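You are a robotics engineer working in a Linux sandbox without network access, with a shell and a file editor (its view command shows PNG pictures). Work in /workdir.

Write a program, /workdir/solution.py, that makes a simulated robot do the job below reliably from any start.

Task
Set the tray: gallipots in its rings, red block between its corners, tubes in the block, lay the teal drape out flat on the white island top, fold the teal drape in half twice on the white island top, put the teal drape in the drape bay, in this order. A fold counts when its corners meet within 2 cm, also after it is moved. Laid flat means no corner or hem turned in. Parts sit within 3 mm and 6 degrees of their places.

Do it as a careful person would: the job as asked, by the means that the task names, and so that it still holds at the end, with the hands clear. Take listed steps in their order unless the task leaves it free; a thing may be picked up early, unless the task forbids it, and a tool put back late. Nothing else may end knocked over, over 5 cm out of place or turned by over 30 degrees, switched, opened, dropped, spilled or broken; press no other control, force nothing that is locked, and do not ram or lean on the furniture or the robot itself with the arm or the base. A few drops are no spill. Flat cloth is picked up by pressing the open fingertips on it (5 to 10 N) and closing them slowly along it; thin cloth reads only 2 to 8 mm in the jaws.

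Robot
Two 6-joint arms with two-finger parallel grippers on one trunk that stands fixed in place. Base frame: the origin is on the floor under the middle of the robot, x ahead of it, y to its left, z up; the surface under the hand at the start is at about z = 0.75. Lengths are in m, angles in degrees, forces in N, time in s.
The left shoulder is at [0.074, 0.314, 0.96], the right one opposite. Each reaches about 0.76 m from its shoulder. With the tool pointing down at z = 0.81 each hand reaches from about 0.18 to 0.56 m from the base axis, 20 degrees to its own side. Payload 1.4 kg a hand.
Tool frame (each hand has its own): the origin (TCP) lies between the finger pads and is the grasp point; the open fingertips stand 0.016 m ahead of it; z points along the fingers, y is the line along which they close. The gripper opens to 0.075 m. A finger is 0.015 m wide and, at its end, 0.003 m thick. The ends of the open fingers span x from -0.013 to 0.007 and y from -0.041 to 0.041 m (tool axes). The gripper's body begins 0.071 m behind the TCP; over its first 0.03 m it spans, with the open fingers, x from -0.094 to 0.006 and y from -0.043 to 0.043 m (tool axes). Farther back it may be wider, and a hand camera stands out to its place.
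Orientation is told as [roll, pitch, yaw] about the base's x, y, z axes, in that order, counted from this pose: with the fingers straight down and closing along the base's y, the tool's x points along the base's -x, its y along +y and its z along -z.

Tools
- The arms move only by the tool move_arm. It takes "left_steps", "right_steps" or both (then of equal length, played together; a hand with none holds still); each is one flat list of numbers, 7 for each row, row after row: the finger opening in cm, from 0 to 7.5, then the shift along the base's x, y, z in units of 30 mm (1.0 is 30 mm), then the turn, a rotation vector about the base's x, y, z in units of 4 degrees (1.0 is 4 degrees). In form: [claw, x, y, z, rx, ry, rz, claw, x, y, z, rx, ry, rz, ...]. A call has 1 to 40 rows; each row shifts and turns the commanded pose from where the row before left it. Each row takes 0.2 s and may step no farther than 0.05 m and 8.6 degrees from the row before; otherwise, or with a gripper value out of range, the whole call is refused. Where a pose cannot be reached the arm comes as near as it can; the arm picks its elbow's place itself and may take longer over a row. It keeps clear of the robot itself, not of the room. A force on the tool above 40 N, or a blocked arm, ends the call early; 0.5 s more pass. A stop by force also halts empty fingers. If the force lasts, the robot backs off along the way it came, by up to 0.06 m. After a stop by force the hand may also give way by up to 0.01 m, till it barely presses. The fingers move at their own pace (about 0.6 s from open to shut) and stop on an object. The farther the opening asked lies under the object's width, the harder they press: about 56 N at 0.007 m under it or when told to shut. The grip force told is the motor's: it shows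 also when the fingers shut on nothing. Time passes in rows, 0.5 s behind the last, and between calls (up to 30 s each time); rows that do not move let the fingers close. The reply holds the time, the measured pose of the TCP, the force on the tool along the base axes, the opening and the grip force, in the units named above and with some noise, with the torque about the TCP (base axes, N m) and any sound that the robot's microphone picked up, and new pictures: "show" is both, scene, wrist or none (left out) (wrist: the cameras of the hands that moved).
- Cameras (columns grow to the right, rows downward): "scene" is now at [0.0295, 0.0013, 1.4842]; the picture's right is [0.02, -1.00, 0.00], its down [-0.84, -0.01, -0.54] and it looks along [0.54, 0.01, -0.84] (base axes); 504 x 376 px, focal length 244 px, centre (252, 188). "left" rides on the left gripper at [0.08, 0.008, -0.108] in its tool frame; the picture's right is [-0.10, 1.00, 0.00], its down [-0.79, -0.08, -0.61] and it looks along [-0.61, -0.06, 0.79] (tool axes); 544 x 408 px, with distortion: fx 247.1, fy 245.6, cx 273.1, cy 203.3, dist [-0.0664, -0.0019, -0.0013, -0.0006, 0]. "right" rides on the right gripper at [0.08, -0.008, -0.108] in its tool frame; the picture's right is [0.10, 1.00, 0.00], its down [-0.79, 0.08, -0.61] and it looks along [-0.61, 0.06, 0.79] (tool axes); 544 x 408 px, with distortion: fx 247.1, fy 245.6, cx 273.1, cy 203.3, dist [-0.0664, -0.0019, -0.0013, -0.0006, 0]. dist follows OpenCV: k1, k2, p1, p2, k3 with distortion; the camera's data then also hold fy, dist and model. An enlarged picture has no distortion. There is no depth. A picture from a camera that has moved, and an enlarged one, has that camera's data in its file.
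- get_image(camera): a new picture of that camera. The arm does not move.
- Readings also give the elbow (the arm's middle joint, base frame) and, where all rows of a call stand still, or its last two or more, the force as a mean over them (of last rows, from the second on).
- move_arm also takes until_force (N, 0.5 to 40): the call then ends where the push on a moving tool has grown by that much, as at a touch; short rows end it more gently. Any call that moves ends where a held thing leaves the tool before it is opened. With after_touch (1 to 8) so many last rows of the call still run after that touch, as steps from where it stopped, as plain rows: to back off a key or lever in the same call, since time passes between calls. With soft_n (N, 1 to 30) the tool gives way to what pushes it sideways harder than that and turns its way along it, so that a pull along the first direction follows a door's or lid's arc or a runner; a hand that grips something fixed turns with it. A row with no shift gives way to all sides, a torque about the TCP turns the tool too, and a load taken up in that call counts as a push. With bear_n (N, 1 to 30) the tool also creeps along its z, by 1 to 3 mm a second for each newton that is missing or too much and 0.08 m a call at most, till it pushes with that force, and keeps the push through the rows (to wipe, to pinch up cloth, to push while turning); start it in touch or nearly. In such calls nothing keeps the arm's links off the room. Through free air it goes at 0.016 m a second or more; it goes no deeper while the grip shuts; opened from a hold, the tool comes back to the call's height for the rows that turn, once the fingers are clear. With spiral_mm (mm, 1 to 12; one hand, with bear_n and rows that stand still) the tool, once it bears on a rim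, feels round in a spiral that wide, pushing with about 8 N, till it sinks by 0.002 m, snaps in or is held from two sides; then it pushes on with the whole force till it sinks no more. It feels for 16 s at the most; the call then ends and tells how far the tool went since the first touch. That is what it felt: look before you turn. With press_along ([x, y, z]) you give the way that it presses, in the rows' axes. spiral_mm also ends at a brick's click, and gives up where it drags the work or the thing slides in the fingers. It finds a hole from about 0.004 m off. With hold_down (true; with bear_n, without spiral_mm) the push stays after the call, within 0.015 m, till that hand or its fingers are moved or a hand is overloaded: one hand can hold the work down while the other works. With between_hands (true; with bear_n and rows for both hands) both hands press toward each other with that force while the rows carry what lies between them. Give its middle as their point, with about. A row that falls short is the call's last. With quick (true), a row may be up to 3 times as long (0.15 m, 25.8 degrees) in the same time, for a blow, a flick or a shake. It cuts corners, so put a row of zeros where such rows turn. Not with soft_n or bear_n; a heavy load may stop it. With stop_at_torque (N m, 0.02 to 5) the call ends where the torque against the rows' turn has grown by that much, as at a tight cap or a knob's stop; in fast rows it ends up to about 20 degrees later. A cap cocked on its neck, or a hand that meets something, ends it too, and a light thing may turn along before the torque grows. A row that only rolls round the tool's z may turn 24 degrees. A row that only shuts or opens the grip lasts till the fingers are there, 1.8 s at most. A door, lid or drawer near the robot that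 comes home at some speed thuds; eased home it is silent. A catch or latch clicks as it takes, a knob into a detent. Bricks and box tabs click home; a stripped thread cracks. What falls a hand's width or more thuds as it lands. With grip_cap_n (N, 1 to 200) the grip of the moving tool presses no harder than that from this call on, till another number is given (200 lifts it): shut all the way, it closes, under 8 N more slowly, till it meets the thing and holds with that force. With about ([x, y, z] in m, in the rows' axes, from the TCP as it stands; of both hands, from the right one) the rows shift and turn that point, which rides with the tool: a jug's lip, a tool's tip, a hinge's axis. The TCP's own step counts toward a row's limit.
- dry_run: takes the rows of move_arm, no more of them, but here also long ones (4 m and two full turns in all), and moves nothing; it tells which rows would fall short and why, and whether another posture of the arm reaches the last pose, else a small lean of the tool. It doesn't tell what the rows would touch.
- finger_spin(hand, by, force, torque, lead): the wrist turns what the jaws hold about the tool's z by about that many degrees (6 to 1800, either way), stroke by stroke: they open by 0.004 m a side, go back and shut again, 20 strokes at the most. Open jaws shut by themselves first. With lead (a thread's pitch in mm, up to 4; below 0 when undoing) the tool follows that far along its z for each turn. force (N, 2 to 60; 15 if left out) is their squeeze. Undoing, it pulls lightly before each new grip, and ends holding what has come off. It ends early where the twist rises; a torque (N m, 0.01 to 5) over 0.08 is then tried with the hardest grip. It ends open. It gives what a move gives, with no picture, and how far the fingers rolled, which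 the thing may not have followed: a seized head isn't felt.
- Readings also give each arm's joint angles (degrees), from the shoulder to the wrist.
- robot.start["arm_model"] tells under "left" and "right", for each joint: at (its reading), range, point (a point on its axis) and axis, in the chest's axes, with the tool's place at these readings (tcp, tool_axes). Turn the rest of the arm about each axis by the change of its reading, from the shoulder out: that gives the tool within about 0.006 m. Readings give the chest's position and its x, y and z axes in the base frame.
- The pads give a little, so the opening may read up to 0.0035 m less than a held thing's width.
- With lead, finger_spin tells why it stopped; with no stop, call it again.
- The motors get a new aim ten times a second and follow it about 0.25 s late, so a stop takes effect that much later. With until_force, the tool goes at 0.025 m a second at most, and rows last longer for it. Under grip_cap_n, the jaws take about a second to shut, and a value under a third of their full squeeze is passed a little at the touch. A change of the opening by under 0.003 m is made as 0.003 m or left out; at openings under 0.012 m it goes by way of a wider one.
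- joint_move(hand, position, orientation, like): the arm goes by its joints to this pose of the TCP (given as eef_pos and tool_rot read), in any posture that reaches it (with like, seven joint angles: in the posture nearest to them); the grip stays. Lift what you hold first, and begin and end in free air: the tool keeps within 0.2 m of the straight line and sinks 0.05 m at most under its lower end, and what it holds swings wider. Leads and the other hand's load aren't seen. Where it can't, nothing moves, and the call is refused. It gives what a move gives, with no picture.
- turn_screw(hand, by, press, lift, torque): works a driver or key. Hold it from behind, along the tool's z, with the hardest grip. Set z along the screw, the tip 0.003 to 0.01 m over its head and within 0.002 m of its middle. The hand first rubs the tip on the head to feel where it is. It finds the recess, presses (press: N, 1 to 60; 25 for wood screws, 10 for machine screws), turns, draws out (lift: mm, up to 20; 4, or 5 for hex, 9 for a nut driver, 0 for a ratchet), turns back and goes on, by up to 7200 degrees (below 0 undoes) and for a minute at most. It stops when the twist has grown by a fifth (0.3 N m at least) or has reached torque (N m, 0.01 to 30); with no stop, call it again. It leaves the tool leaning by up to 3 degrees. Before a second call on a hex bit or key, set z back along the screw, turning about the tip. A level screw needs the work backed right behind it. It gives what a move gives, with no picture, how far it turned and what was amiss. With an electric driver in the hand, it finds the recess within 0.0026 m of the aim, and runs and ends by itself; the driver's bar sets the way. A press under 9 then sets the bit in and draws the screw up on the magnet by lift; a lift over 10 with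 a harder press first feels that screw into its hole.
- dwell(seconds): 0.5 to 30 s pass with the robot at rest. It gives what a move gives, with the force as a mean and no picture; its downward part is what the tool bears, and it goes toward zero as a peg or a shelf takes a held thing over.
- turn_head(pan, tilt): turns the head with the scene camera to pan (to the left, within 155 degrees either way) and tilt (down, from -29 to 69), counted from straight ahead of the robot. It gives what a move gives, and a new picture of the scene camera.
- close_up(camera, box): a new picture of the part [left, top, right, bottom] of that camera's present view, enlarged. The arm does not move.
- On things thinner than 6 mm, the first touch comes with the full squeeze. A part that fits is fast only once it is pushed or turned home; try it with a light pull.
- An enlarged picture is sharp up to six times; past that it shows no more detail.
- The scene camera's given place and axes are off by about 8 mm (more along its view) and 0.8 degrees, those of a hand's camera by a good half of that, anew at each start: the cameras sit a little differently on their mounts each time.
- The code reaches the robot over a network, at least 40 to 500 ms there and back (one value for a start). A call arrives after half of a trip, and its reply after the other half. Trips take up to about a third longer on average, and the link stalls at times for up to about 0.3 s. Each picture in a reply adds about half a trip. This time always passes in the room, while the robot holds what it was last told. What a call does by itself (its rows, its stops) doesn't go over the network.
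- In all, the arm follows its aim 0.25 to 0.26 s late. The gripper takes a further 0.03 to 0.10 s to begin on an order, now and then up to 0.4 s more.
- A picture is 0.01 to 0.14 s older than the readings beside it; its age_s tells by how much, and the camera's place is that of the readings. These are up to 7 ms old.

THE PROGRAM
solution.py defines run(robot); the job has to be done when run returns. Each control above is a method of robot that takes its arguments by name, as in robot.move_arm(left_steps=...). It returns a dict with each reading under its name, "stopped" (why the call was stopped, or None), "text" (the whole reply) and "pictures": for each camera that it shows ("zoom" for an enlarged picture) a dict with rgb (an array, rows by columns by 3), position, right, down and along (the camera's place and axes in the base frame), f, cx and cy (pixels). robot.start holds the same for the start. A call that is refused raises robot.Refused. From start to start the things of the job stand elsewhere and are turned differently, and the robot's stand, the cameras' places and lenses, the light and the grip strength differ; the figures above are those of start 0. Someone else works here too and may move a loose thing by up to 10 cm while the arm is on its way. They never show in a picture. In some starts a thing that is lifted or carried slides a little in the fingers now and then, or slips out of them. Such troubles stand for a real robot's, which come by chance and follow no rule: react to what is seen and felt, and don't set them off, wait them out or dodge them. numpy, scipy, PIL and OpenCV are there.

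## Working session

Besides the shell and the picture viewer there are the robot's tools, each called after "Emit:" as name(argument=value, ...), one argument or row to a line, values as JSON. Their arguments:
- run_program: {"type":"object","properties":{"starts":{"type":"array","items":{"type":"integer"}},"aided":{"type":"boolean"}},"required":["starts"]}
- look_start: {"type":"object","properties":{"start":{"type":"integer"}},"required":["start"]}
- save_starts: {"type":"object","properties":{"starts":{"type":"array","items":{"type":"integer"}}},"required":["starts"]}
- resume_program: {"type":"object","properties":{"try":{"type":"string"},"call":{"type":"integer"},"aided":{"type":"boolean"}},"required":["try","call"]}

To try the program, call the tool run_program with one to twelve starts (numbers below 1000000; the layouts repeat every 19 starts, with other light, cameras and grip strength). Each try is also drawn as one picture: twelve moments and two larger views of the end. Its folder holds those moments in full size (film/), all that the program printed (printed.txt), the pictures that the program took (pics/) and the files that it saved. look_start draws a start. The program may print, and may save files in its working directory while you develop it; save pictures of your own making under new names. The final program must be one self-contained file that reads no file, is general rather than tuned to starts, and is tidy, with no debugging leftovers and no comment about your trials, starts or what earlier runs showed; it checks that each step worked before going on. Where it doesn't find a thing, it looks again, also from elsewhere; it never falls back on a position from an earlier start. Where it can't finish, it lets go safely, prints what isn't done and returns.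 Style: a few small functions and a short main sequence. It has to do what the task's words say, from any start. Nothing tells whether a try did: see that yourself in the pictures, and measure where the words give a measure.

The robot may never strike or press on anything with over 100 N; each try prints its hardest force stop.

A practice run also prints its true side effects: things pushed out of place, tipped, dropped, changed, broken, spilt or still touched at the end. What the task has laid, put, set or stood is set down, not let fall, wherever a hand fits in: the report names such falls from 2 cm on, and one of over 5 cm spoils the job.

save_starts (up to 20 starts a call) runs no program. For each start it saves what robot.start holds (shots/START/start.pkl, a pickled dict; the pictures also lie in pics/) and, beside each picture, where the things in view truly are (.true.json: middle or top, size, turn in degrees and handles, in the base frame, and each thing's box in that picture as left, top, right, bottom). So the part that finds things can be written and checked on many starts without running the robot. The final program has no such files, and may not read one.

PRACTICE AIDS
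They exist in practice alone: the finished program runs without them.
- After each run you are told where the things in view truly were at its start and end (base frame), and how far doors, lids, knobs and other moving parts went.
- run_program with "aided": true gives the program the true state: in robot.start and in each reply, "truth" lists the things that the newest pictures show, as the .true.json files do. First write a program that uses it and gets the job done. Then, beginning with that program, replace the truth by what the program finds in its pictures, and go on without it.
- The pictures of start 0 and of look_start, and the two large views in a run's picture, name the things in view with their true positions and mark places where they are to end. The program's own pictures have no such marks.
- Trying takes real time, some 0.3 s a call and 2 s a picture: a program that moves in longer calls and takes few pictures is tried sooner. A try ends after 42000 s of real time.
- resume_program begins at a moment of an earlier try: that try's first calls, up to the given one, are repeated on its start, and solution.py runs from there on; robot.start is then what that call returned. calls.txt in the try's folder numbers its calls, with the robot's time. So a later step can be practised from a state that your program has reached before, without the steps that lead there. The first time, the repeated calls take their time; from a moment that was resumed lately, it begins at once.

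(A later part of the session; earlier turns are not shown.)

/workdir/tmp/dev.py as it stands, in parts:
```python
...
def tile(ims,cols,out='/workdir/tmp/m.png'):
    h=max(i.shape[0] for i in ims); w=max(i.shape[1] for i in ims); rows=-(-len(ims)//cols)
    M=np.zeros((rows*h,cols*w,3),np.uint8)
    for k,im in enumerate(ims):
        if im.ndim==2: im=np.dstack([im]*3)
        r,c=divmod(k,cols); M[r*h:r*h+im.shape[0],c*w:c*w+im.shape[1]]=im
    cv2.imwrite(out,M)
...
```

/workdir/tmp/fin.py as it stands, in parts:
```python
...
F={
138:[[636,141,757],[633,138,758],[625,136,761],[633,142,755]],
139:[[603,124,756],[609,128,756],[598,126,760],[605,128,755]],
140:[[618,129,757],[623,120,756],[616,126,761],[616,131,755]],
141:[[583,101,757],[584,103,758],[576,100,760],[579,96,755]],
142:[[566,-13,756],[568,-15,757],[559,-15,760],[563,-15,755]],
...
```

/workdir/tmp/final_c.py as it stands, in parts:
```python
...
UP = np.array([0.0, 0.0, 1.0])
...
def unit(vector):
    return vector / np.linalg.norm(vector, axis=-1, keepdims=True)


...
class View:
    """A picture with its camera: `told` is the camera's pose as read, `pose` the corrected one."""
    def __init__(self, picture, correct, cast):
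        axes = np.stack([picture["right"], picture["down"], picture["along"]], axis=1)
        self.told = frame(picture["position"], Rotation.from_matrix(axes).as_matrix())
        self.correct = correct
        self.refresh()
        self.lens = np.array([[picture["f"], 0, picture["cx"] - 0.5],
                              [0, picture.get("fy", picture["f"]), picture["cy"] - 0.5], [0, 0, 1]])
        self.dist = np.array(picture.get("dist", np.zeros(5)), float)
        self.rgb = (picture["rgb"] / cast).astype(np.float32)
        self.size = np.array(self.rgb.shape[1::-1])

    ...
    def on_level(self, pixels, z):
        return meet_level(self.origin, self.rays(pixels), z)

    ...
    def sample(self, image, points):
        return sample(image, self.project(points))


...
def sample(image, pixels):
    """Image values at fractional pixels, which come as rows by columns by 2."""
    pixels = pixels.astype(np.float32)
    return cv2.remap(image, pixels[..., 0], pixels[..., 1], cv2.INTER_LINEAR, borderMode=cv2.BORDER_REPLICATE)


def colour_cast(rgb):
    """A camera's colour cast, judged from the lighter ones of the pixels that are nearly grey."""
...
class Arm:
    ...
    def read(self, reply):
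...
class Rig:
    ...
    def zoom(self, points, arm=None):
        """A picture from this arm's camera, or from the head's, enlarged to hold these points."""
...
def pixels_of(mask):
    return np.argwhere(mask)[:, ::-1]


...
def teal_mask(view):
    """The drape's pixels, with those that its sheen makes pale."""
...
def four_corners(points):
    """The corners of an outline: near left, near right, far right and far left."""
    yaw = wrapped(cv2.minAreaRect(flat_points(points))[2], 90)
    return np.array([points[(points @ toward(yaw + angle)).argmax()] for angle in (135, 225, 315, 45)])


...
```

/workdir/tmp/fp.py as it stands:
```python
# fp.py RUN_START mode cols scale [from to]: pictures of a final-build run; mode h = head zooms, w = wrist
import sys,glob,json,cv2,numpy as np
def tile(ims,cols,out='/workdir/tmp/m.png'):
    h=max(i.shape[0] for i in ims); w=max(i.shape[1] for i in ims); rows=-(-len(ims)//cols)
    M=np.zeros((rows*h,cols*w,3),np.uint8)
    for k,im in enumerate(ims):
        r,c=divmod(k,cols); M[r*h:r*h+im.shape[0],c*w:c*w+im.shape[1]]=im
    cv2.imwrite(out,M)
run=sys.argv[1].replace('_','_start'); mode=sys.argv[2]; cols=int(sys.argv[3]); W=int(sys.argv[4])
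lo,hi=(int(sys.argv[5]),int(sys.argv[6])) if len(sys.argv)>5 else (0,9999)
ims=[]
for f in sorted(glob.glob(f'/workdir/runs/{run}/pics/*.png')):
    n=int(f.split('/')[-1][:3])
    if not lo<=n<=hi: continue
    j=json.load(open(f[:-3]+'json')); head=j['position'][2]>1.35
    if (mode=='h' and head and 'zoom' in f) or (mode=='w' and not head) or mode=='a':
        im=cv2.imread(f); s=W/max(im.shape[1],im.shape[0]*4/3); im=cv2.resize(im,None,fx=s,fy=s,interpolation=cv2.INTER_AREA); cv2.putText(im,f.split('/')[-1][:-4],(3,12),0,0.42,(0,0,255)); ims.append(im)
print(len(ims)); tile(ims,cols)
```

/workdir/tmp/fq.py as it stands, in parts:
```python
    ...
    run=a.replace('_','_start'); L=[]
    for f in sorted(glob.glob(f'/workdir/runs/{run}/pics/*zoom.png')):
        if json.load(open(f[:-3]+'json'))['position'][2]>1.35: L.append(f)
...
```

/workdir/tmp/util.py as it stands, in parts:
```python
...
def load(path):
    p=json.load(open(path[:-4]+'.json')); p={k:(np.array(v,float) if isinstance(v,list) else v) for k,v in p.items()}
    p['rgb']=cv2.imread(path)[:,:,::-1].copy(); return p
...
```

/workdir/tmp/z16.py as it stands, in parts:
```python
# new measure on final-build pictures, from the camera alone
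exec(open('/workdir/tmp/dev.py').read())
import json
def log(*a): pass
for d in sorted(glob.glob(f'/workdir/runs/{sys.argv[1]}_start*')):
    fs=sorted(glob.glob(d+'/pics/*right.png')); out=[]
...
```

```bash
cd /workdir; cat tmp/fin.py | head -30; tail -3 tmp/fin_more.py; cat >> tmp/fin_more.py <<'EOF'
F[208]=[[573,90,756],[578,93,757],[563,87,761],[567,87,755]]
F[209]=[[558,84,757],[566,92,758],[556,90,761],[562,85,755]]
F[211]=[[556,27,757],[561,25,758],[550,23,760],[556,29,755]]
F[212]=[[608,147,757],[604,150,758],[593,143,760],[607,136,755]]
F[213]=[[604,36,757],[608,39,757],[598,34,760],[598,29,755]]
F[214]=[[593,122,757],[600,128,757],[587,118,760],[586,118,755]]
F[215]=[[618,133,757],[611,127,757],[606,129,760],[609,129,755]]
F[216]=[[611,136,757],[606,126,755],[591,123,761],[604,136,755]]
F[217]=[[556,79,757],[552,71,757],[548,87,762],[555,84,755]]
F[218]=[[552,-8,757],[546,-24,755],[540,-20,759],[551,-5,755]]
F[219]=[[615,29,757],[617,24,758],[608,28,761],[613,33,755]]
EOF
python3 tmp/fin.py 208; python3 tmp/fp.py 165_210 a 6 300 185 999
```

```text
# final corner sets of unaided tries (mm)
F={
138:[[636,141,757],[633,138,758],[625,136,761],[633,142,755]],
139:[[603,124,756],[609,128,756],[598,126,760],[605,128,755]],
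140:[[618,129,757],[623,120,756],[616,126,761],[616,131,755]],
141:[[583,101,757],[584,103,758],[576,100,760],[579,96,755]],
142:[[566,-13,756],[568,-15,757],[559,-15,760],[563,-15,755]],
143:[[600,17,756],[607,5,755],[597,10,762],[596,23,755]],
144:[[559,129,762],[577,144,756],[562,139,761],[568,136,755]],
145:[[566,133,760],[560,152,758],[558,138,774],[563,132,755]],
146:[[566,119,756],[568,118,757],[557,119,760],[568,128,755]],
147:[[562,-20,757],[567,-15,757],[556,-21,761],[566,-16,755]],
148:[[567,-14,757],[573,1,758],[561,-18,758],[562,-18,755]],
149:[[539,66,756],[554,55,755],[543,57,759],[532,65,755]],
}
import numpy as np,sys
exec(open('/workdir/tmp/fin_more.py').read())
for k,c in F.items():
    if k<int(sys.argv[1]): continue
    c=np.array(c,float); d=lambda i,j:round(np.linalg.norm(c[i]-c[j]))
    print(k,'AD',d(0,3),'BC',d(1,2),'| AB',d(0,1),'DC',d(2,3),'| AC',d(0,2),'BD',d(1,3),' A-D',(c[0]-c[3])[:2],'B-C',(c[1]-c[2])[:2],'C-D',(c[2]-c[3])[:2])
208 AD 7 BC 17 | AB 6 DC 7 | AC 12 BD 13  A-D [6. 3.] B-C [15.  6.] C-D [-4.  0.]
209 AD 5 BC 11 | AB 11 DC 10 | AC 7 BD 9  A-D [-4. -1.] B-C [10.  2.] C-D [-6.  5.]
211 AD 3 BC 11 | AB 5 DC 10 | AC 8 BD 7  A-D [ 0. -2.] B-C [11.  2.] C-D [-6. -6.]
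212 AD 11 BC 13 | AB 5 DC 16 | AC 16 BD 15  A-D [ 1. 11.] B-C [11.  7.] C-D [-14.   7.]
213 AD 9 BC 12 | AB 5 DC 7 | AC 7 BD 14  A-D [6. 7.] B-C [10.  5.] C-D [0. 5.]
214 AD 8 BC 17 | AB 9 DC 5 | AC 8 BD 17  A-D [7. 4.] B-C [13. 10.] C-D [1. 0.]
215 AD 10 BC 6 | AB 9 DC 6 | AC 13 BD 3  A-D [9. 4.] B-C [ 5. -2.] C-D [-3.  0.]
216 AD 7 BC 16 | AB 11 DC 19 | AC 24 BD 10  A-D [7. 0.] B-C [15.  3.] C-D [-13. -13.]
217 AD 5 BC 17 | AB 9 DC 10 | AC 12 BD 13  A-D [ 1. -5.] B-C [  4. -16.] C-D [-7.  3.]
218 AD 4 BC 8 | AB 17 DC 19 | AC 17 BD 20  A-D [ 1. -3.] B-C [ 6. -4.] C-D [-11. -15.]
219 AD 5 BC 10 | AB 5 DC 9 | AC 8 BD 10  A-D [ 2. -4.] B-C [ 9. -4.] C-D [-5. -5.]
14
```

View /workdir/tmp/m.png

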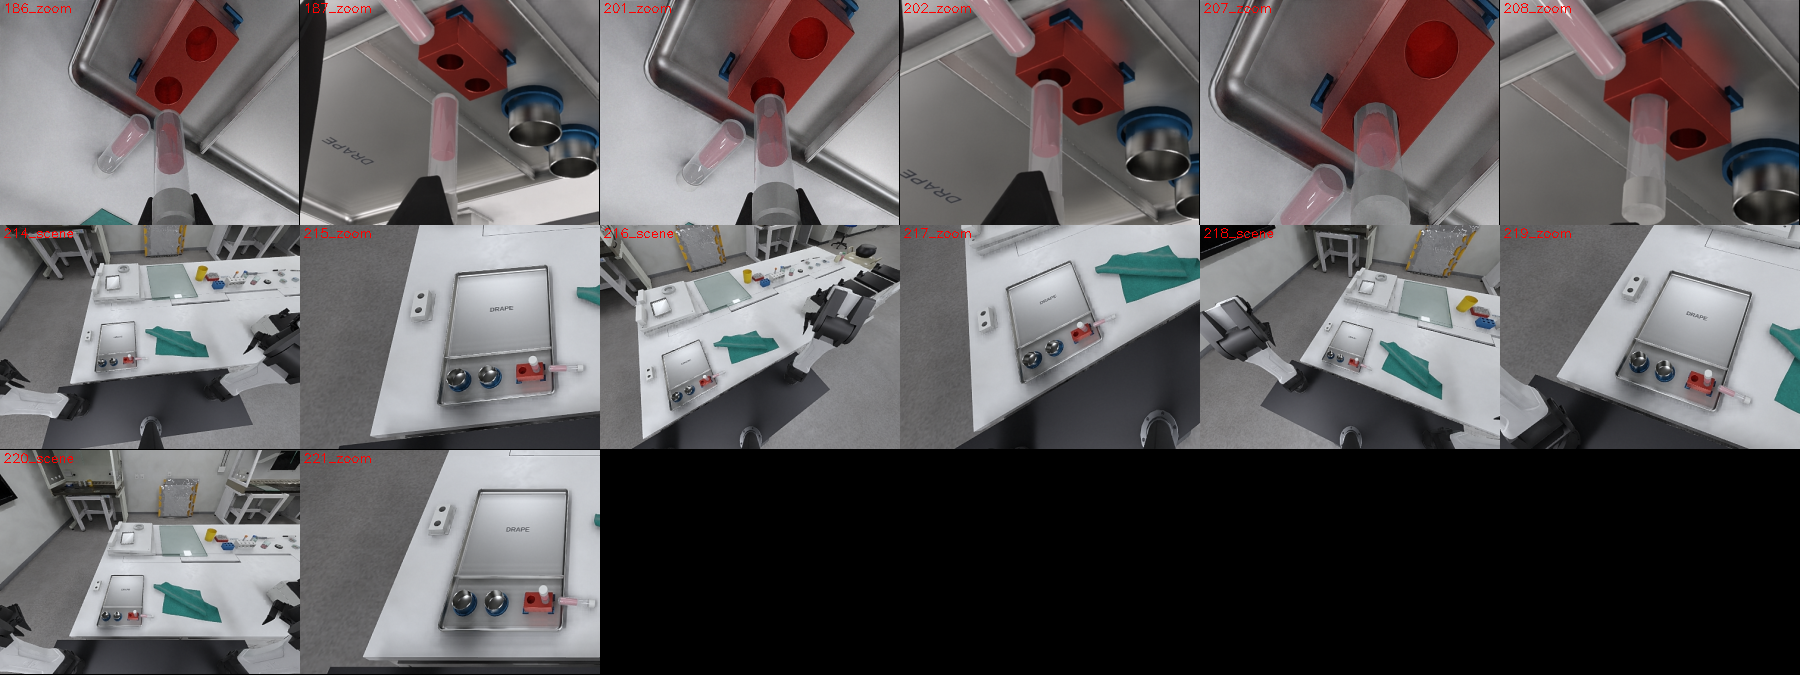

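```bash
cd /workdir && python3 tmp/fp.py 165_210 a 5 360 125 175; cat dev/p3_parts.py | sed -n '/^# -.*handl\|^def grasp\|^def pick/,$p' | head -330
```

```text
12
```

View /workdir/tmp/m.png

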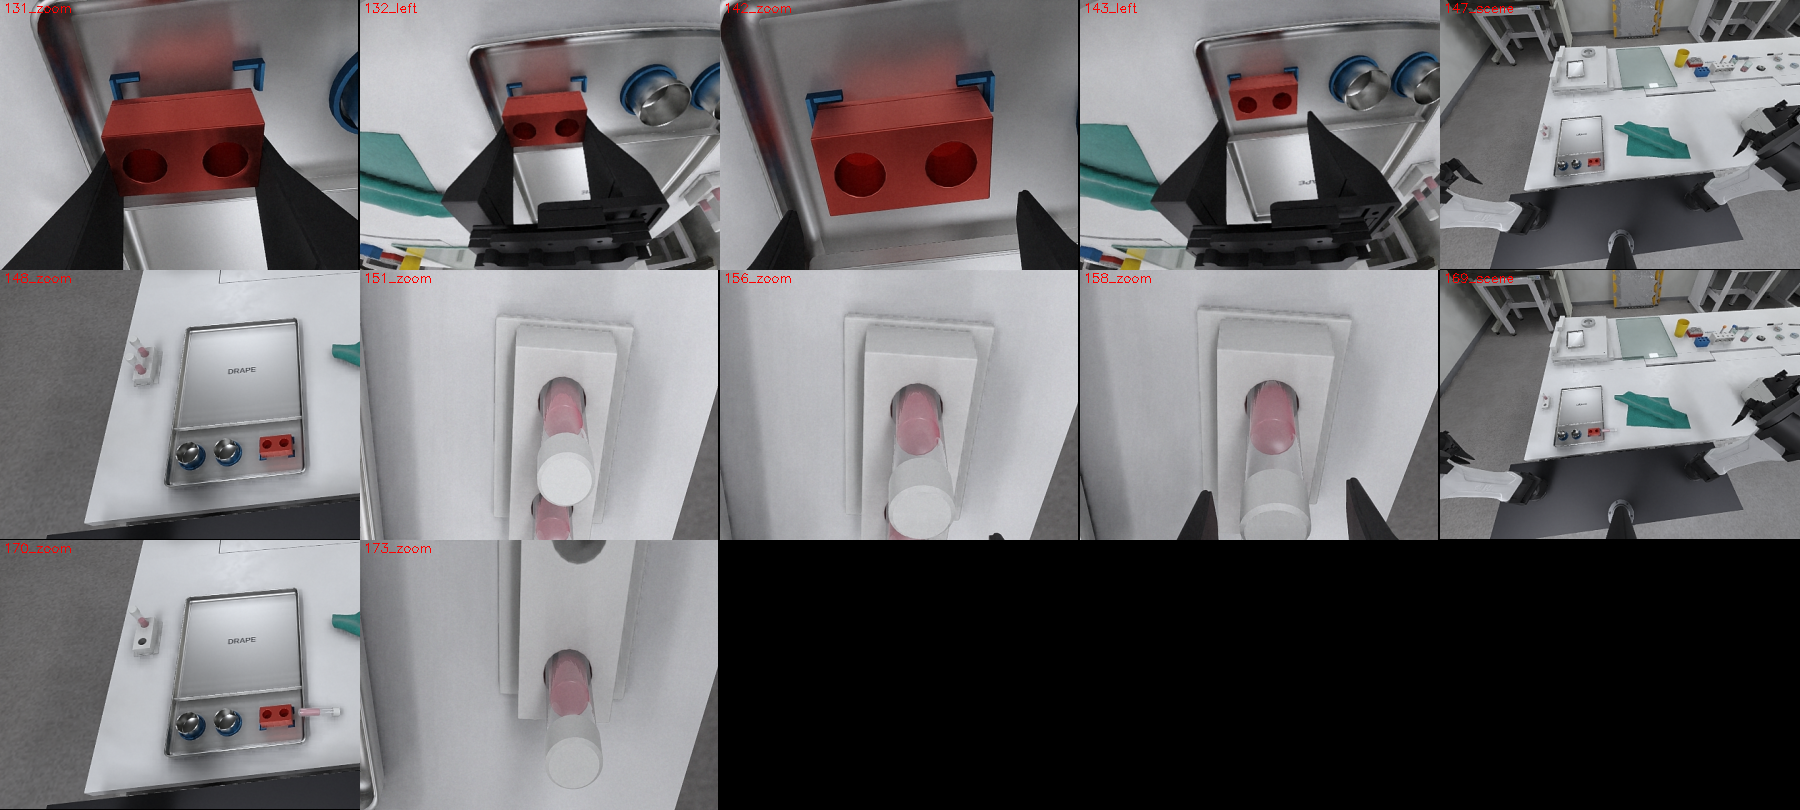

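```bash
cd /workdir; cat dev/p3_parts.py
```

```text
# ---------------------------------------------------------------- seeing the parts

def darkness(view):
    return -np.log(np.max(colours(view), axis=0) + 30) / 2


def redness(view):
    red, green, _ = colours(view)
    return (red - green) / (red + green + 20)


def pinkness(view):
    tint = redness(view)
    red = grown(tint > 0.33, max(2, round(0.0012 * view.lens[0, 0] / 0.17)))
    return 3.5 * cv2.GaussianBlur(np.maximum(tint, 0) * ~red, (0, 0), 0.8)


class Part:
    """A kind of part. Its frame is in the middle of its foot; `shape` spans what stands out in `tint`."""

    def __init__(self, name, size, shape, tint, grip_at, sunk, foot=TOP):
        self.name, self.size, self.shape, self.tint = name, np.array(size), np.vstack(shape), tint
        self.grip_at, self.sunk, self.foot = grip_at, sunk, foot

    def balls(self, pose):
        """Balls that cover the part."""
        spare = np.maximum(self.size - self.size[0], 0.008) / 2
        middles = [[0, y, self.size[2] / 2 + z] for y in spare[1] * np.linspace(-1, 1, 3)
                   for z in spare[2] * np.linspace(-1, 1, 4)]
        return np.c_[placed(pose, middles), np.full(len(middles), self.size[0] / 2)]


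GALLIPOT = Part("gallipot", [0.042, 0.042, 0.03], circle(0.0199, 0.03), darkness, 0.027, MARK_HEIGHT)
BLOCK = Part("red block", [0.032, 0.06, 0.028],
             [[x, y, z] for x in (-0.0159, 0.0159) for y in (-0.0298, 0.0298) for z in (0, 0.028)],
             redness, 0.026, MARK_HEIGHT)
TUBE = Part("tube", [0.018, 0.018, 0.08], [circle(0.0068, 0.019), circle(0.0068, 0.0385)], pinkness, 0.075, 0.023, FLOOR)
HOLE = Part("hole", [0.018, 0.018, 0], circle(0.009, 0), darkness, 0, 0)
HOLES = np.array([[0, -0.016, 0.005], [0, 0.016, 0.005]])


def hull_sides(pixels):
    """The corners of the convex hull of some pixels, with each side's run and outward normal."""
    corners = pixels[cv2.convexHull(pixels.astype(np.float32), returnPoints=False)[:, 0]]
    runs = np.roll(corners, -1, axis=0) - corners
    return corners, runs, unit(runs[:, ::-1] * [1, -1] + 1e-9)


def edges_round(view, tint, pixels, reach, skip, thin):
    """The clearest edges or thin lines, so many pixels in or out from a hull, that lie against something light.

    Sides between two corners that are marked in `skip` are left out.
    """
    corners, runs, normals = hull_sides(pixels)
    skip = np.isin(corners[:, 0], pixels[skip, 0])
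    ends = np.r_[0, np.cumsum(np.linalg.norm(runs, axis=1) * ~(skip & np.roll(skip, -1)))]
    places = np.interp(np.linspace(0, ends[-1], 120, endpoint=False), ends, np.arange(len(ends)))
    side, steps = places.astype(int), np.arange(-reach - 2, reach + 2.1, 0.5)
    lines = (corners[side] + runs[side] * (places % 1)[:, None])[:, None] + normals[side][:, None] * steps[:, None]
    profile = sample(tint, lines)
    if thin:
        profile = cv2.blur(profile, (1, 3)) - 0.9 * cv2.blur(profile, (17, 3))
    fall = profile[:, :-6] - profile[:, 6:]
    best, top = fall.argmax(1), fall.max(1)
    weight = np.maximum(fall - 0.6 * top[:, None], 0) * (np.abs(np.arange(fall.shape[1]) - best[:, None]) < 5)
    edges = np.einsum("ij,ijk->ik", weight, lines[:, 3:-3]) / (weight.sum(1, keepdims=True) + 1e-9)
    beyond = sample(view.rgb[..., 0], (edges + 2 * normals[side])[None])[0]
    return edges[(top > 0.07) & (best % (fall.shape[1] - 1) > 0) & (beyond > 50) & view.shows(edges)]


def fit_part(views, part, pose, doubts, footless=False):
    """The part's pose near a guess that is doubtful by so much along and about its axes; or None."""
    shape, doubts, change = part.shape, np.array(doubts), np.zeros(6)
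    skip = footless & (shape[:, 2] < shape[:, 2].max())
    tints = {view: part.tint(view) for view in views}
    pixel = {view: np.linalg.norm(placed(pose, shape.mean(0)) - view.origin) / view.lens[0, 0] for view in views}

    def moved(change):
        return pose @ frame(UP * part.grip_at + change[:3], turn(change[3:])) @ frame(-UP * part.grip_at)

    def misses(view, change):
        corners, _, normals = hull_sides(view.project(placed(moved(change), shape)))
        return (edges[view] @ normals.T - (corners * normals).sum(1)).max(1) * pixel[view]

    def costs(change):
        return np.concatenate([scale * np.arctan(misses(view, change) / scale) / (pixel[view] + 0.0005)
                               for view in views] + [change / doubts])
    for reach in (0.008, 0.004, 0.002, 0.0012):
        edges = {view: edges_round(view, tints[view], view.project(placed(moved(change), shape)),
                                   reach / pixel[view], skip, part is GALLIPOT) for view in views}
        if min(map(len, edges.values())) < 30:
            return None
        scale = max(reach / 3, *pixel.values())
        change = least_squares(costs, change, x_scale=doubts, max_nfev=15).x
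    spare = [np.sum(np.abs(misses(view, change)) < max(0.0004, pixel[view])) - 40 - 15000 * pixel[view] for view in views]
    log(quality(spare))
    return moved(change) if min(spare) > 0 else None


def rim_votes(view, grid):
    """How well a gallipot's rim, with something dark inside, shows round each point of a millimetre grid."""
    blur = max(0.5, 0.0004 * view.lens[0, 0] / np.linalg.norm(view.origin - grid[0, 0]))
    red, _, blue = (view.sample(colour, grid) for colour in colours(view, blur))
    shade, votes, dark = np.log(red + 20), [], []
    slope = cv2.Sobel(shade, -1, 0, 1) + 1j * cv2.Sobel(shade, -1, 1, 0)
    edges = slope ** 2 / (np.abs(slope) ** 2 + 0.25) * ~grown(np.abs(blue - red) > 0.3 * (blue + red + 20), 2)
    for way in circle(1, 0, 32)[:, :2]:
        inner, rim, outer = (-np.round(way * radius).astype(int) for radius in (16, 20, 25))
        votes.append(cv2.GaussianBlur(np.roll((edges / complex(*way) ** 2).real, rim, (0, 1)), (0, 0), 1.2))
        dark.append(np.clip((np.roll(shade, outer, (0, 1)) - np.roll(shade, inner, (0, 1))) / 0.3, -1, 1))
    return (np.mean(votes, 0) - np.std(votes, 0) / 2 + np.mean(dark, 0) / 15) * view.shows(view.project(grid))


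def rim_guesses(view, low, high, depths=(0,)):
    """Where gallipots stand between two corners of a level patch, or so much nearer; the clearest first."""
    grid = grid_of(*map(np.arange, low[:2], high[:2], [0.001] * 2), FLOOR + GALLIPOT.size[2])
    sight, found, poses = unit(view.origin - grid.mean((0, 1))), [], []
    for depth in depths:
        votes = rim_votes(view, grid + sight * depth)
        peaks = (votes >= cv2.dilate(votes, np.ones((31, 31)))) & (votes > 0.13)
        found += zip(-votes[peaks], (grid[peaks] + sight * depth - UP * GALLIPOT.size[2]).tolist())
    for _, point in sorted(found):
        poses += [frame(point)] * all(apart(pose[:3, 3], point) > 0.035 for pose in poses)
    return poses


def patch_guesses(view, part):
    """Where patches of the part's tint and of about its size show."""
    for blob in blobs(part.tint(view) > 0.25, 12):
        points = view.on_level(pixels_of(blob), part.foot + part.shape[:, 2].mean())
        middle, sides, angle = cv2.minAreaRect(flat_points(points))
        if 0.5 < min(sides) / np.ptp(part.shape[:, 0]) < 2.5:
            yaw = wrapped(angle + 90 * (sides[0] > sides[1]), 180) if part is BLOCK else 0
            yield frame(level(middle, part.foot), turn(UP * np.radians(yaw)))


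def find_parts(view, part, low, high, height_doubt=0.0003, known=()):
    """The poses of all parts of a kind that stand between two corners of a level patch."""
    if part is GALLIPOT:
        guesses, tilt = rim_guesses(view, low - 0.03, high + 0.03, (-0.01, 0, 0.01)), 0.04
    else:
        guesses, tilt = patch_guesses(view, part), 1e-3
    doubts = [0.01, 0.01, height_doubt, tilt, tilt, 0.3 if part is BLOCK else 1e-3]
    poses = (fit_part([view], part, guess, doubts) for guess in (*known, *guesses)
             if np.all((low[:2] < guess[:2, 3]) & (guess[:2, 3] < high[:2])))
    return [pose for pose in poses if pose is not None]


def survey_parts(rig, tray):
    """The poses of the parts on and beside the tray, kind by kind, as the head sees them."""
    low, high = tray[:3, 3] - [0.13, 0.15, 0], tray[:3, 3] + [0.48, 0.3, 0]
    view = rig.zoom([low, high, level([low[0], high[1]], TOP + 0.06), level([high[0], low[1]], TOP)])
    return {GALLIPOT: rim_guesses(view, low, high)[:len(RINGS)],
            BLOCK: find_parts(view, BLOCK, low, high), TUBE: find_parts(view, TUBE, low, high)}


def sight_hole(view, tray, hole):
    """The tray's frame, shifted across the line of sight so that this hole lies where it shows."""
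    for part, place, doubt in ((BLOCK, CORNERS, 0.004), (HOLE, hole + UP * TUBE.sunk, 0.0007)):
        seen = fit_part([view], part, tray @ frame(place), [doubt] * 3 + [0.001, 0.001, 0.02], True)
        if seen is not None:
            sight = unit(seen[:3, 3] - view.origin)
            tray = shifted(tray, np.cross(sight, np.cross(seen[:3, 3] - placed(tray, place), sight)))
    return tray


# ---------------------------------------------------------------- setting the parts

PLACES = [(GALLIPOT, RINGS[1]), (GALLIPOT, RINGS[0]), (BLOCK, CORNERS),
          (TUBE, CORNERS + HOLES[0]), (TUBE, CORNERS + HOLES[1])]
ASIDE = np.array([0.09, 0.2, TOP - FLOOR])    # a place beside the tray that is free once the gallipots are set
FINGER = [[-0.002, 0.012], [-0.008, 0], [0.003, 0], [-0.02, -0.02], [-0.006, -0.02], [0.008, -0.02],
          [-0.038, -0.045], [-0.02, -0.045], [0, -0.045], [0.018, -0.045]]


def rim_balls(tray):
    rim = np.vstack([np.linspace(a, b, 24) for a, b in zip(TRAY_RIM, np.roll(TRAY_RIM, 1, axis=0))])
    return np.c_[placed(tray, rim) - UP * 0.006, np.full(len(rim), 0.01)]


def finger_balls(hand, opening):
    points = [[x, side * (opening / 2 + 0.001), z] for x, z in FINGER for side in (-1, 1)]
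    return np.c_[placed(hand, points), np.full(len(points), 0.005)]


def backed(hand, distance):
    return shifted(hand, unit(UP - hand[:3, 2]) * distance)


def easiest(arm, options):
    """The first of some lists of poses that the arm takes at ease, else the least awkward one."""
    best = (np.inf, None)
    for poses in options:
        strain = max(arm.strain(pose) for pose in poses)
        if strain == 0:
            return poses
        best = min(best, (strain, poses), key=lambda found: found[0])
    if best[1] is None:
        raise Failed(f"a place is out of the {arm.side} arm's reach")
    return best[1]


def choose_part(rig, tray, step):
    """Where the part for this step stands; all else on the table becomes an obstacle."""
    part, place = PLACES[step]
    for _ in head_views(rig):
        found = survey_parts(rig, tray)
        log('NOTE survey', [len(x) for x in found.values()])
        done = [kind.balls(tray @ frame(spot)) for kind, spot in PLACES[:step]]
        loose = [pose for pose in found[part]
                 if all(kind is not part or apart(pose[:3, 3], placed(tray, spot)) > 0.02
                        for kind, spot in PLACES[:step])]
        chosen = nearest(loose, placed(tray, place))
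        if chosen is not None:
            others = [kind.balls(pose) for kind in found for pose in found[kind]
                      if apart(pose[:3, 3], chosen[:3, 3]) > 0.02]
            rig.left.obstacles = np.vstack([rim_balls(tray), *done, *others])
            return chosen
    raise Failed(f"no {part.name} was found standing free")


def opening_for(part, pose, hand):
    return min(OPEN, part.size[np.abs(hand[:3, 1] @ pose[:3, :2]).argmax()] + 0.02)


def choose_grasp(arm, part, pose):
    """The handiest pose of the hand round a part that leaves the fingers room."""
    point = placed(pose, UP * part.grip_at)
    yaws = arm.bearing(point) + np.array([0, -25, 25, -50, 50, -75, 75])
    if part is BLOCK:
        yaws = wrapped(heading(pose[:3, 0]), 180) + np.array(V('across', [0, -90, 90]))
    tilts = [(yaw, lean) for yaw in yaws for lean in np.arange(0, 51, 2.5 if part is BLOCK else 5)]
    hands = (hand_pose(point, *tilt) for tilt in sorted(tilts, key=lambda tilt: tilt[1] > 40))
    free = (hand for hand in hands
            if ball_gap(finger_balls(hand, opening_for(part, pose, hand)), arm.obstacles) > -0.005 * (part is BLOCK))
    return easiest(arm, ([hand, shifted(hand, UP * 0.04), backed(hand, 0.09)] for hand in free))[0]


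def check_held(arm, part):
    if np.abs(arm.width - part.size[:2]).min() > 0.005:
        raise Slipped(f"the {part.name} is not in the fingers")


def take(rig, arm, part, pose):
    """Closes in on a part, looking at it again and again, and lifts it; returns its pose in the hand."""
    hand = choose_grasp(arm, part, pose)
    arm.opening = opening_for(part, pose, hand)
    rig.travel({arm: backed(hand, 0.09)})
    for back in (0.035, 0, None):
        view = rig.zoom(around(placed(pose, part.shape.mean(0)), 0.05), arm)
        foot, doubt = pose[:3, 3], 0.03 if back else 0.012
        seen = nearest(find_parts(view, part, foot - doubt, foot + doubt, 0.01, [] if back else [pose]), foot)
        log('NOTE see', part.name, view.n, QUALITY, None if seen is None else (seen[:3, 3] * 1000).round(1))
        if seen is None:
            raise Slipped(f"the {part.name} is not where it was seen")
        yaw = wrapped(heading(seen[:3, 0]), 180) if part is BLOCK else heading(hand[:3, 1]) - 90
        pose, twist = upright(seen[:3, 3], yaw), np.radians(wrapped(yaw - heading(hand[:3, 1]), 90))
        hand = frame(placed(seen, UP * part.grip_at), turn(UP * twist) @ hand[:3, :3])
        if back is not None:
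            if rig.move({arm: [backed(hand, back)]}, speed=0.06):
                raise Slipped(f"the hand met something on its way to the {part.name}")
            rig.settle({arm: backed(hand, back)}, 0.002, 2)
    held = np.linalg.inv(arm.pose) @ pose
    held[1, 3] = 0
    rig.grip([arm], 0, grip_cap_n=20)
    log('NOTE width', arm.width, 'lean', np.degrees(np.arccos(-hand[2, 2])).round(), 'J3', np.degrees(arm.angles[2]).round())
    check_held(arm, part)
    rig.move({arm: [shifted(hand, UP * (0.042 if part is TUBE else 0.03))]}, speed=0.05)
    check_held(arm, part)
    return held


def bring(rig, arm, part, held, tray, place):
    """Carries the part over its place, no higher than need be; returns how it is to be turned on the tray."""
    spins = {GALLIPOT: (0, -25, -50, -90), BLOCK: (0, 180), TUBE: (-50, -70, -90)}[part]
    hand = np.linalg.inv(held)
    end, = easiest(arm, ([tray @ upright(place, spin) @ hand] for spin in spins))
    start = arm.pose
    for height in TOP + np.array([0.03, 0.05, 0.07, 0.1]):
        way = np.linspace(level((start @ held)[:3, 3], height), level(placed(tray, place), height), 40)
        below = apart(way[:, None], arm.obstacles[:, :3]).min(0) < part.size[1] / 2 + arm.obstacles[:, 3] + 0.008
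        if np.max(arm.obstacles[below, 2:].sum(1), initial=0) < height - 0.004:
            break
    over = shifted(end, UP * max(height - (end @ held)[2, 3], part.sunk + (0.03 if part is TUBE else 0.02)))
    rig.move({arm: [backed(start, max(0, height - (start @ held)[2, 3])), over]}, speed=0.12)
    check_held(arm, part)
    return heading((np.linalg.inv(tray) @ end @ held)[:3, 0])


def shows_holes(rig, arm, pose):
    """Whether the block, in this pose, has its holes on top."""
    view = rig.zoom(around(placed(pose, UP * 0.02), 0.05), arm)
    inner, outer = (view.sample(darkness(view) + redness(view), placed(pose, HOLES[:, None] + circle(radius, TUBE.sunk)))
                    for radius in (0.006, 0.012))
    log('NOTE key holes', view.n, np.percentile(inner - outer, 85).round(2))
    return np.percentile(inner - outer, 85) > 0.14


def check_block(rig, arm, held, tray):
    """Sets the block aside, to be taken anew, if it is held awkwardly; if it lies on its side, rolls it over there."""
    by_ends = held[1, 1] > 0.7 and held[2, 2] < -0.85
    toppled = by_ends and not shows_holes(rig, arm, arm.pose @ held)
    if by_ends and not toppled and arm.reaches(tray @ frame(CORNERS) @ np.linalg.inv(held)):
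        return
    pose = tray @ upright(ASIDE, bring(rig, arm, BLOCK, held, tray, ASIDE))
    rig.move({arm: [pose @ np.linalg.inv(held)]}, speed=0.04)
    for opening, lean in ((OPEN, -15), (0, 50)) if toppled else ():
        rig.grip([arm], opening)
        rig.move({arm: [hand_pose(placed(pose, UP * 0.028), heading(tray[:3, 0]), lean)]}, speed=0.04)
    raise Slipped("the red block was held too awkwardly for its place")


def watch(rig, part, pose, tray, goal, doubts, footless):
    """The poses of a part, or None, and of the tray, as the left hand sees them; both hands look at a tube."""
    points, views = np.vstack([around(placed(at, UP * 0.02), 0.055) for at in (pose, tray @ goal)]), []
    for arm in rig.arms if part is TUBE else [rig.left]:
        view = rig.zoom(points, arm)
        if part is TUBE:
            seen = sight_hole(view, tray, goal[:3, 3])
        else:
            whole = rig.look(arm)
            marks = sight_marks(whole, tray, 0.01)
            seen = whole.pose @ np.linalg.inv(marks[0]) if marks else tray
        log('NOTE place', view.n, (gap(tray @ goal, seen @ goal) * 1000).round(1)[:3])
        tray = seen if arm is rig.left else tray
        view.pose = tray @ np.linalg.inv(seen) @ view.pose
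        views.append(view)
    seen = fit_part(views, part, pose, doubts, footless)
    if seen is None and part is TUBE:
        seen = fit_part(views[1:], part, pose, doubts, footless)
    log('NOTE part', QUALITY, None if seen is None else (gap(pose, seen) * ([1000] * 3 + [57.3] * 3)).round(1))
    log(check(part, tray, pose if seen is None else seen))
    return seen, tray


def levers_of(arm, point):
    """How a point that rides with the hand moves as base, shoulder and elbow turn."""
    joints, axes, _ = arm.chain(arm.angles + arm.offsets)
    return np.cross(axes, point - joints)[:3].T


def line_up(rig, arm, foot, mouth, play):
    """Sets base and elbow so that the shoulder alone takes a point in the hand to a mouth just below it.

    Slow joints go in jerks, so this is done by trial; returns the number of trials. A blocked hand backs off.
    """
    way = np.sign(arm.way[:3])
    for count in range(80):
        point = placed(arm.pose, foot)
        levers, above = levers_of(arm, point), point[2] - mouth[2]
        short = np.linalg.solve(levers, mouth - point)
        aside = np.linalg.norm(levers - np.outer(levers[:, 1], levers[2] / levers[2, 1]), axis=0)
        step = np.clip(short * 0.7, -0.006, 0.006) * (np.abs(short) * aside > play)
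        step[1] = (np.sign(0.011 - above) + np.sign(0.002 - above)) * 0.0006 / levers[2, 1]
        log('creep', (1000 * (point - mouth)).round(1), (short * aside * 1000).round(1), np.degrees(arm.aim - arm.angles).round(2))
        if not (step.any() or way.any()) or arm.width < 0.005:
            break
        if np.abs(arm.aim - arm.angles)[:3].max() > 0.033:
            rig.move({arm: [shifted(arm.pose, UP * 0.012)]}, speed=0.05, learn=False)
            break
        rig.play({arm: [arm.aim + np.r_[step + (np.sign(step) - way) * FRICTION[:3] / 2, 0, 0, 0]]})
        way, arm.way = np.sign(step), np.zeros(6)
    log('NOTE creep', count, (1000 * (point - mouth)).round(1))
    return count


def sink(rig, arm, foot, ends):
    """Takes a point in the hand through these places with the wrist at rest; returns how far it fell short."""
    point, aim, aims = placed(arm.pose, foot), arm.aim, []
    levers = levers_of(arm, point)
    for run in np.diff([point, *ends], axis=0):
        count = 1 + int(np.linalg.norm(run) / 0.004)
        step = np.r_[np.linalg.solve(levers, run) / count, 0, 0, 0]
        way = np.sign(step) * (np.abs(step) > 0.002)
        aim, arm.way = aim + (way - arm.way) * FRICTION / 2, way
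        aims += [aim + step * (index + 1) for index in range(count)]
        aim = aims[-1]
    rig.play({arm: aims})
    log('NOTE sink', (1000 * (placed(arm.pose, foot) - ends[-1])).round(1))
    return (placed(arm.pose, foot) - ends[-1])[2]


def put(rig, arm, part, held, tray, goal):
    """Lowers the held part into its place, looking at both on the way; begins anew if it catches on the rim."""
    doubts = [0.004, 0.002, 0.004, 0.02, 0.05, 0.02]
    for _ in range(8):
        for looks in range(6):
            seen, tray = watch(rig, part, arm.pose @ held, tray, goal, doubts, part is TUBE)
            held = held if seen is None else np.linalg.inv(arm.pose) @ seen
            mouth, foot = placed(tray @ goal, UP * part.sunk), held[:3, 3]
            arc = levers_of(arm, mouth)[:, 1] / levers_of(arm, mouth)[2, 1]
            if not looks:
                over, lean = upright(mouth, heading((tray @ goal)[:3, 0])), toward(arm.bearing(mouth) - 90) * 0.055
                rig.move({arm: [shifted(over, arc * 0.013, lean * (part is TUBE)) @ np.linalg.inv(held)]}, speed=0.05)
            trials = line_up(rig, arm, foot, mouth, 0.0004 + 0.0001 * looks if part is TUBE and looks else 0.001)
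            check_held(arm, part)
            if looks and (not trials or part is not TUBE):
                break
        point, depth = placed(arm.pose, foot), min(part.sunk, 0.008)
        if sink(rig, arm, foot, [point - arc * (point[2] - mouth[2] + 0.0015), mouth - UP * depth]) < depth / 2:
            sink(rig, arm, foot, [mouth - UP * (part.sunk - 0.001)])
            return tray
        rig.move({arm: [shifted(arm.pose, UP * 0.022)]}, speed=0.05, learn=False)
    raise Failed(f"the {part.name} does not go into its place")


def stands_in_hole(rig, arm, tray, goal):
    """Whether this hand sees a tube's tint straight over the hole."""
    view = rig.zoom(around(placed(tray @ goal, UP * 0.02), 0.055), arm)
    axis = placed(sight_hole(view, tray, goal[:3, 3]) @ goal, [np.outer(np.linspace(0.028, 0.036, 5), UP)])
    log('NOTE sits tube', np.median(view.sample(pinkness(view), axis)))
    return np.median(view.sample(pinkness(view), axis)) > 0.18


def sits(rig, arm, part, tray, goal):
    """Lets go of the part, and tells whether it stands in its place; one that leans on the rim is nudged in."""
    hand, top = arm.pose, frame(UP * part.size[2])
    for _ in range(4):
        rig.grip([arm], min(0.072, part.size[1] * 1.3))
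        rig.move({arm: [shifted(hand, UP * 0.035)]}, speed=0.05, learn=False)
        if part is TUBE:
            return all(stands_in_hole(rig, eye, tray, goal) for eye in rig.arms)
        pose, tray = watch(rig, part, tray @ goal, tray, goal, [0.004, 0.004, 0.0002, 0.1, 0.1, 0.1], True)
        off = np.ones(6) if pose is None else gap(tray @ goal @ top, pose @ top)
        log('NOTE sits', (off * ([1000] * 3 + [57.3] * 3)).round(1))
        if np.linalg.norm(off[:2]) < 0.002 and np.linalg.norm(off[3:]) < 0.085:
            return True
        if np.linalg.norm(off[:2]) > 0.008:
            break
        log('NOTE key nudge')
        rig.move({arm: [hand]}, speed=0.05, learn=False)
        rig.grip([arm], 0)
        rig.move({arm: [shifted(arm.pose, unit(level(off, 0)) * 0.004)]}, speed=0.02, learn=False)
    return False


def withdraw(rig, arm):
    """Opens the fingers and takes the hand up and back to its resting place."""
    if arm.opening == 0:
        rig.grip([arm], min(OPEN, arm.width + 0.014))
    rise = max(0, TOP + 0.125 - arm.point[2])
    pose = backed(arm.pose, rise)
    if not arm.solve(pose, arm.angles)[1]:
        pose = shifted(arm.pose, unit(UP - toward(arm.bearing(arm.point))) * rise)
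    rig.move({arm: [pose]}, speed=0.12)
    rig.travel({arm: rest_pose(arm)})


def set_part(rig, tray, step):
    part, place = PLACES[step]
    arm = rig.left
    for _ in range(8):
        try:
            pose = choose_part(rig, tray, step)
            if part is TUBE:
                rig.travel({rig.right: hand_pose(placed(tray, place) + UP * 0.16 - toward(50) * 0.19, 50, 17)})
            held = take(rig, arm, part, pose)
            if part is BLOCK:
                check_block(rig, arm, held, tray)
            goal = upright(place, bring(rig, arm, part, held, tray, place))
            seated = sits(rig, arm, part, put(rig, arm, part, held, tray, goal), goal)
        except Slipped:
            log('NOTE key SLIPPED', sys.exc_info()[1])
            seated = False
        for hand in rig.arms if part is TUBE else [arm]:
            withdraw(rig, hand)
        if seated:
            return
    raise Failed(f"a {part.name} would not sit in its place")


def set_tray(rig, tray):
    for step in range(len(PLACES)):
        set_part(rig, tray, step)
        log(stage(rig, tray, f'part{step}'))
    parts = [part.balls(tray @ frame(place)) for part, place in PLACES]
    for arm in rig.arms:
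        arm.obstacles = np.vstack([rim_balls(tray), *parts]) + [0, 0, 0, 0.003]
    rig.grip([rig.left], OPEN, grip_cap_n=200)
```

```bash
cd /workdir && cat > tmp/fs.py <<'EOF'
# fs.py RUN: top-down views (1 px = 1 mm, grid 20 mm) of the packet after fold 2 and in the bay, final-build runs
exec(open('/workdir/tmp/dev.py').read())
import json
def log(*a): pass
ims=[]
for d in sorted(glob.glob(f'/workdir/runs/{sys.argv[1]}_start*')):
    if 'Stopped' in open(d+'/printed.txt').read(): continue
    L=[f for f in sorted(glob.glob(d+'/pics/*zoom.png')) if json.load(open(f[:-3]+'json'))['position'][2]>1.35]
    for f in (L[-3],L[-1]):
        j=json.load(open(f[:-3]+'json')); j['rgb']=cv2.imread(f)[...,::-1]
        v=View(j,lambda c:c,colour_cast(j['rgb'])); p=v.on_level(pixels_of(teal_mask(v)),.758); c=four_corners(p); m=c.mean(0)
        w=unit(c[2]-c[1]+c[3]-c[0]); a=np.cross(UP,w); t=np.arange(140,-140,-1)/1000
        im=np.clip(v.sample(v.rgb,m+t[:,None,None]*w+t[None,:,None]*a)[...,::-1]*1.35,0,255).astype(np.uint8).copy()
        cv2.putText(im,d[-3:],(230,275),0,0.5,(0,0,255)); cv2.line(im,(5,5),(25,5),(0,0,255)); cv2.line(im,(5,5),(5,25),(0,0,255)); ims.append(im)
tile(ims,6)
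EOF
python3 tmp/fs.py 165
```

```text
(no output)
```

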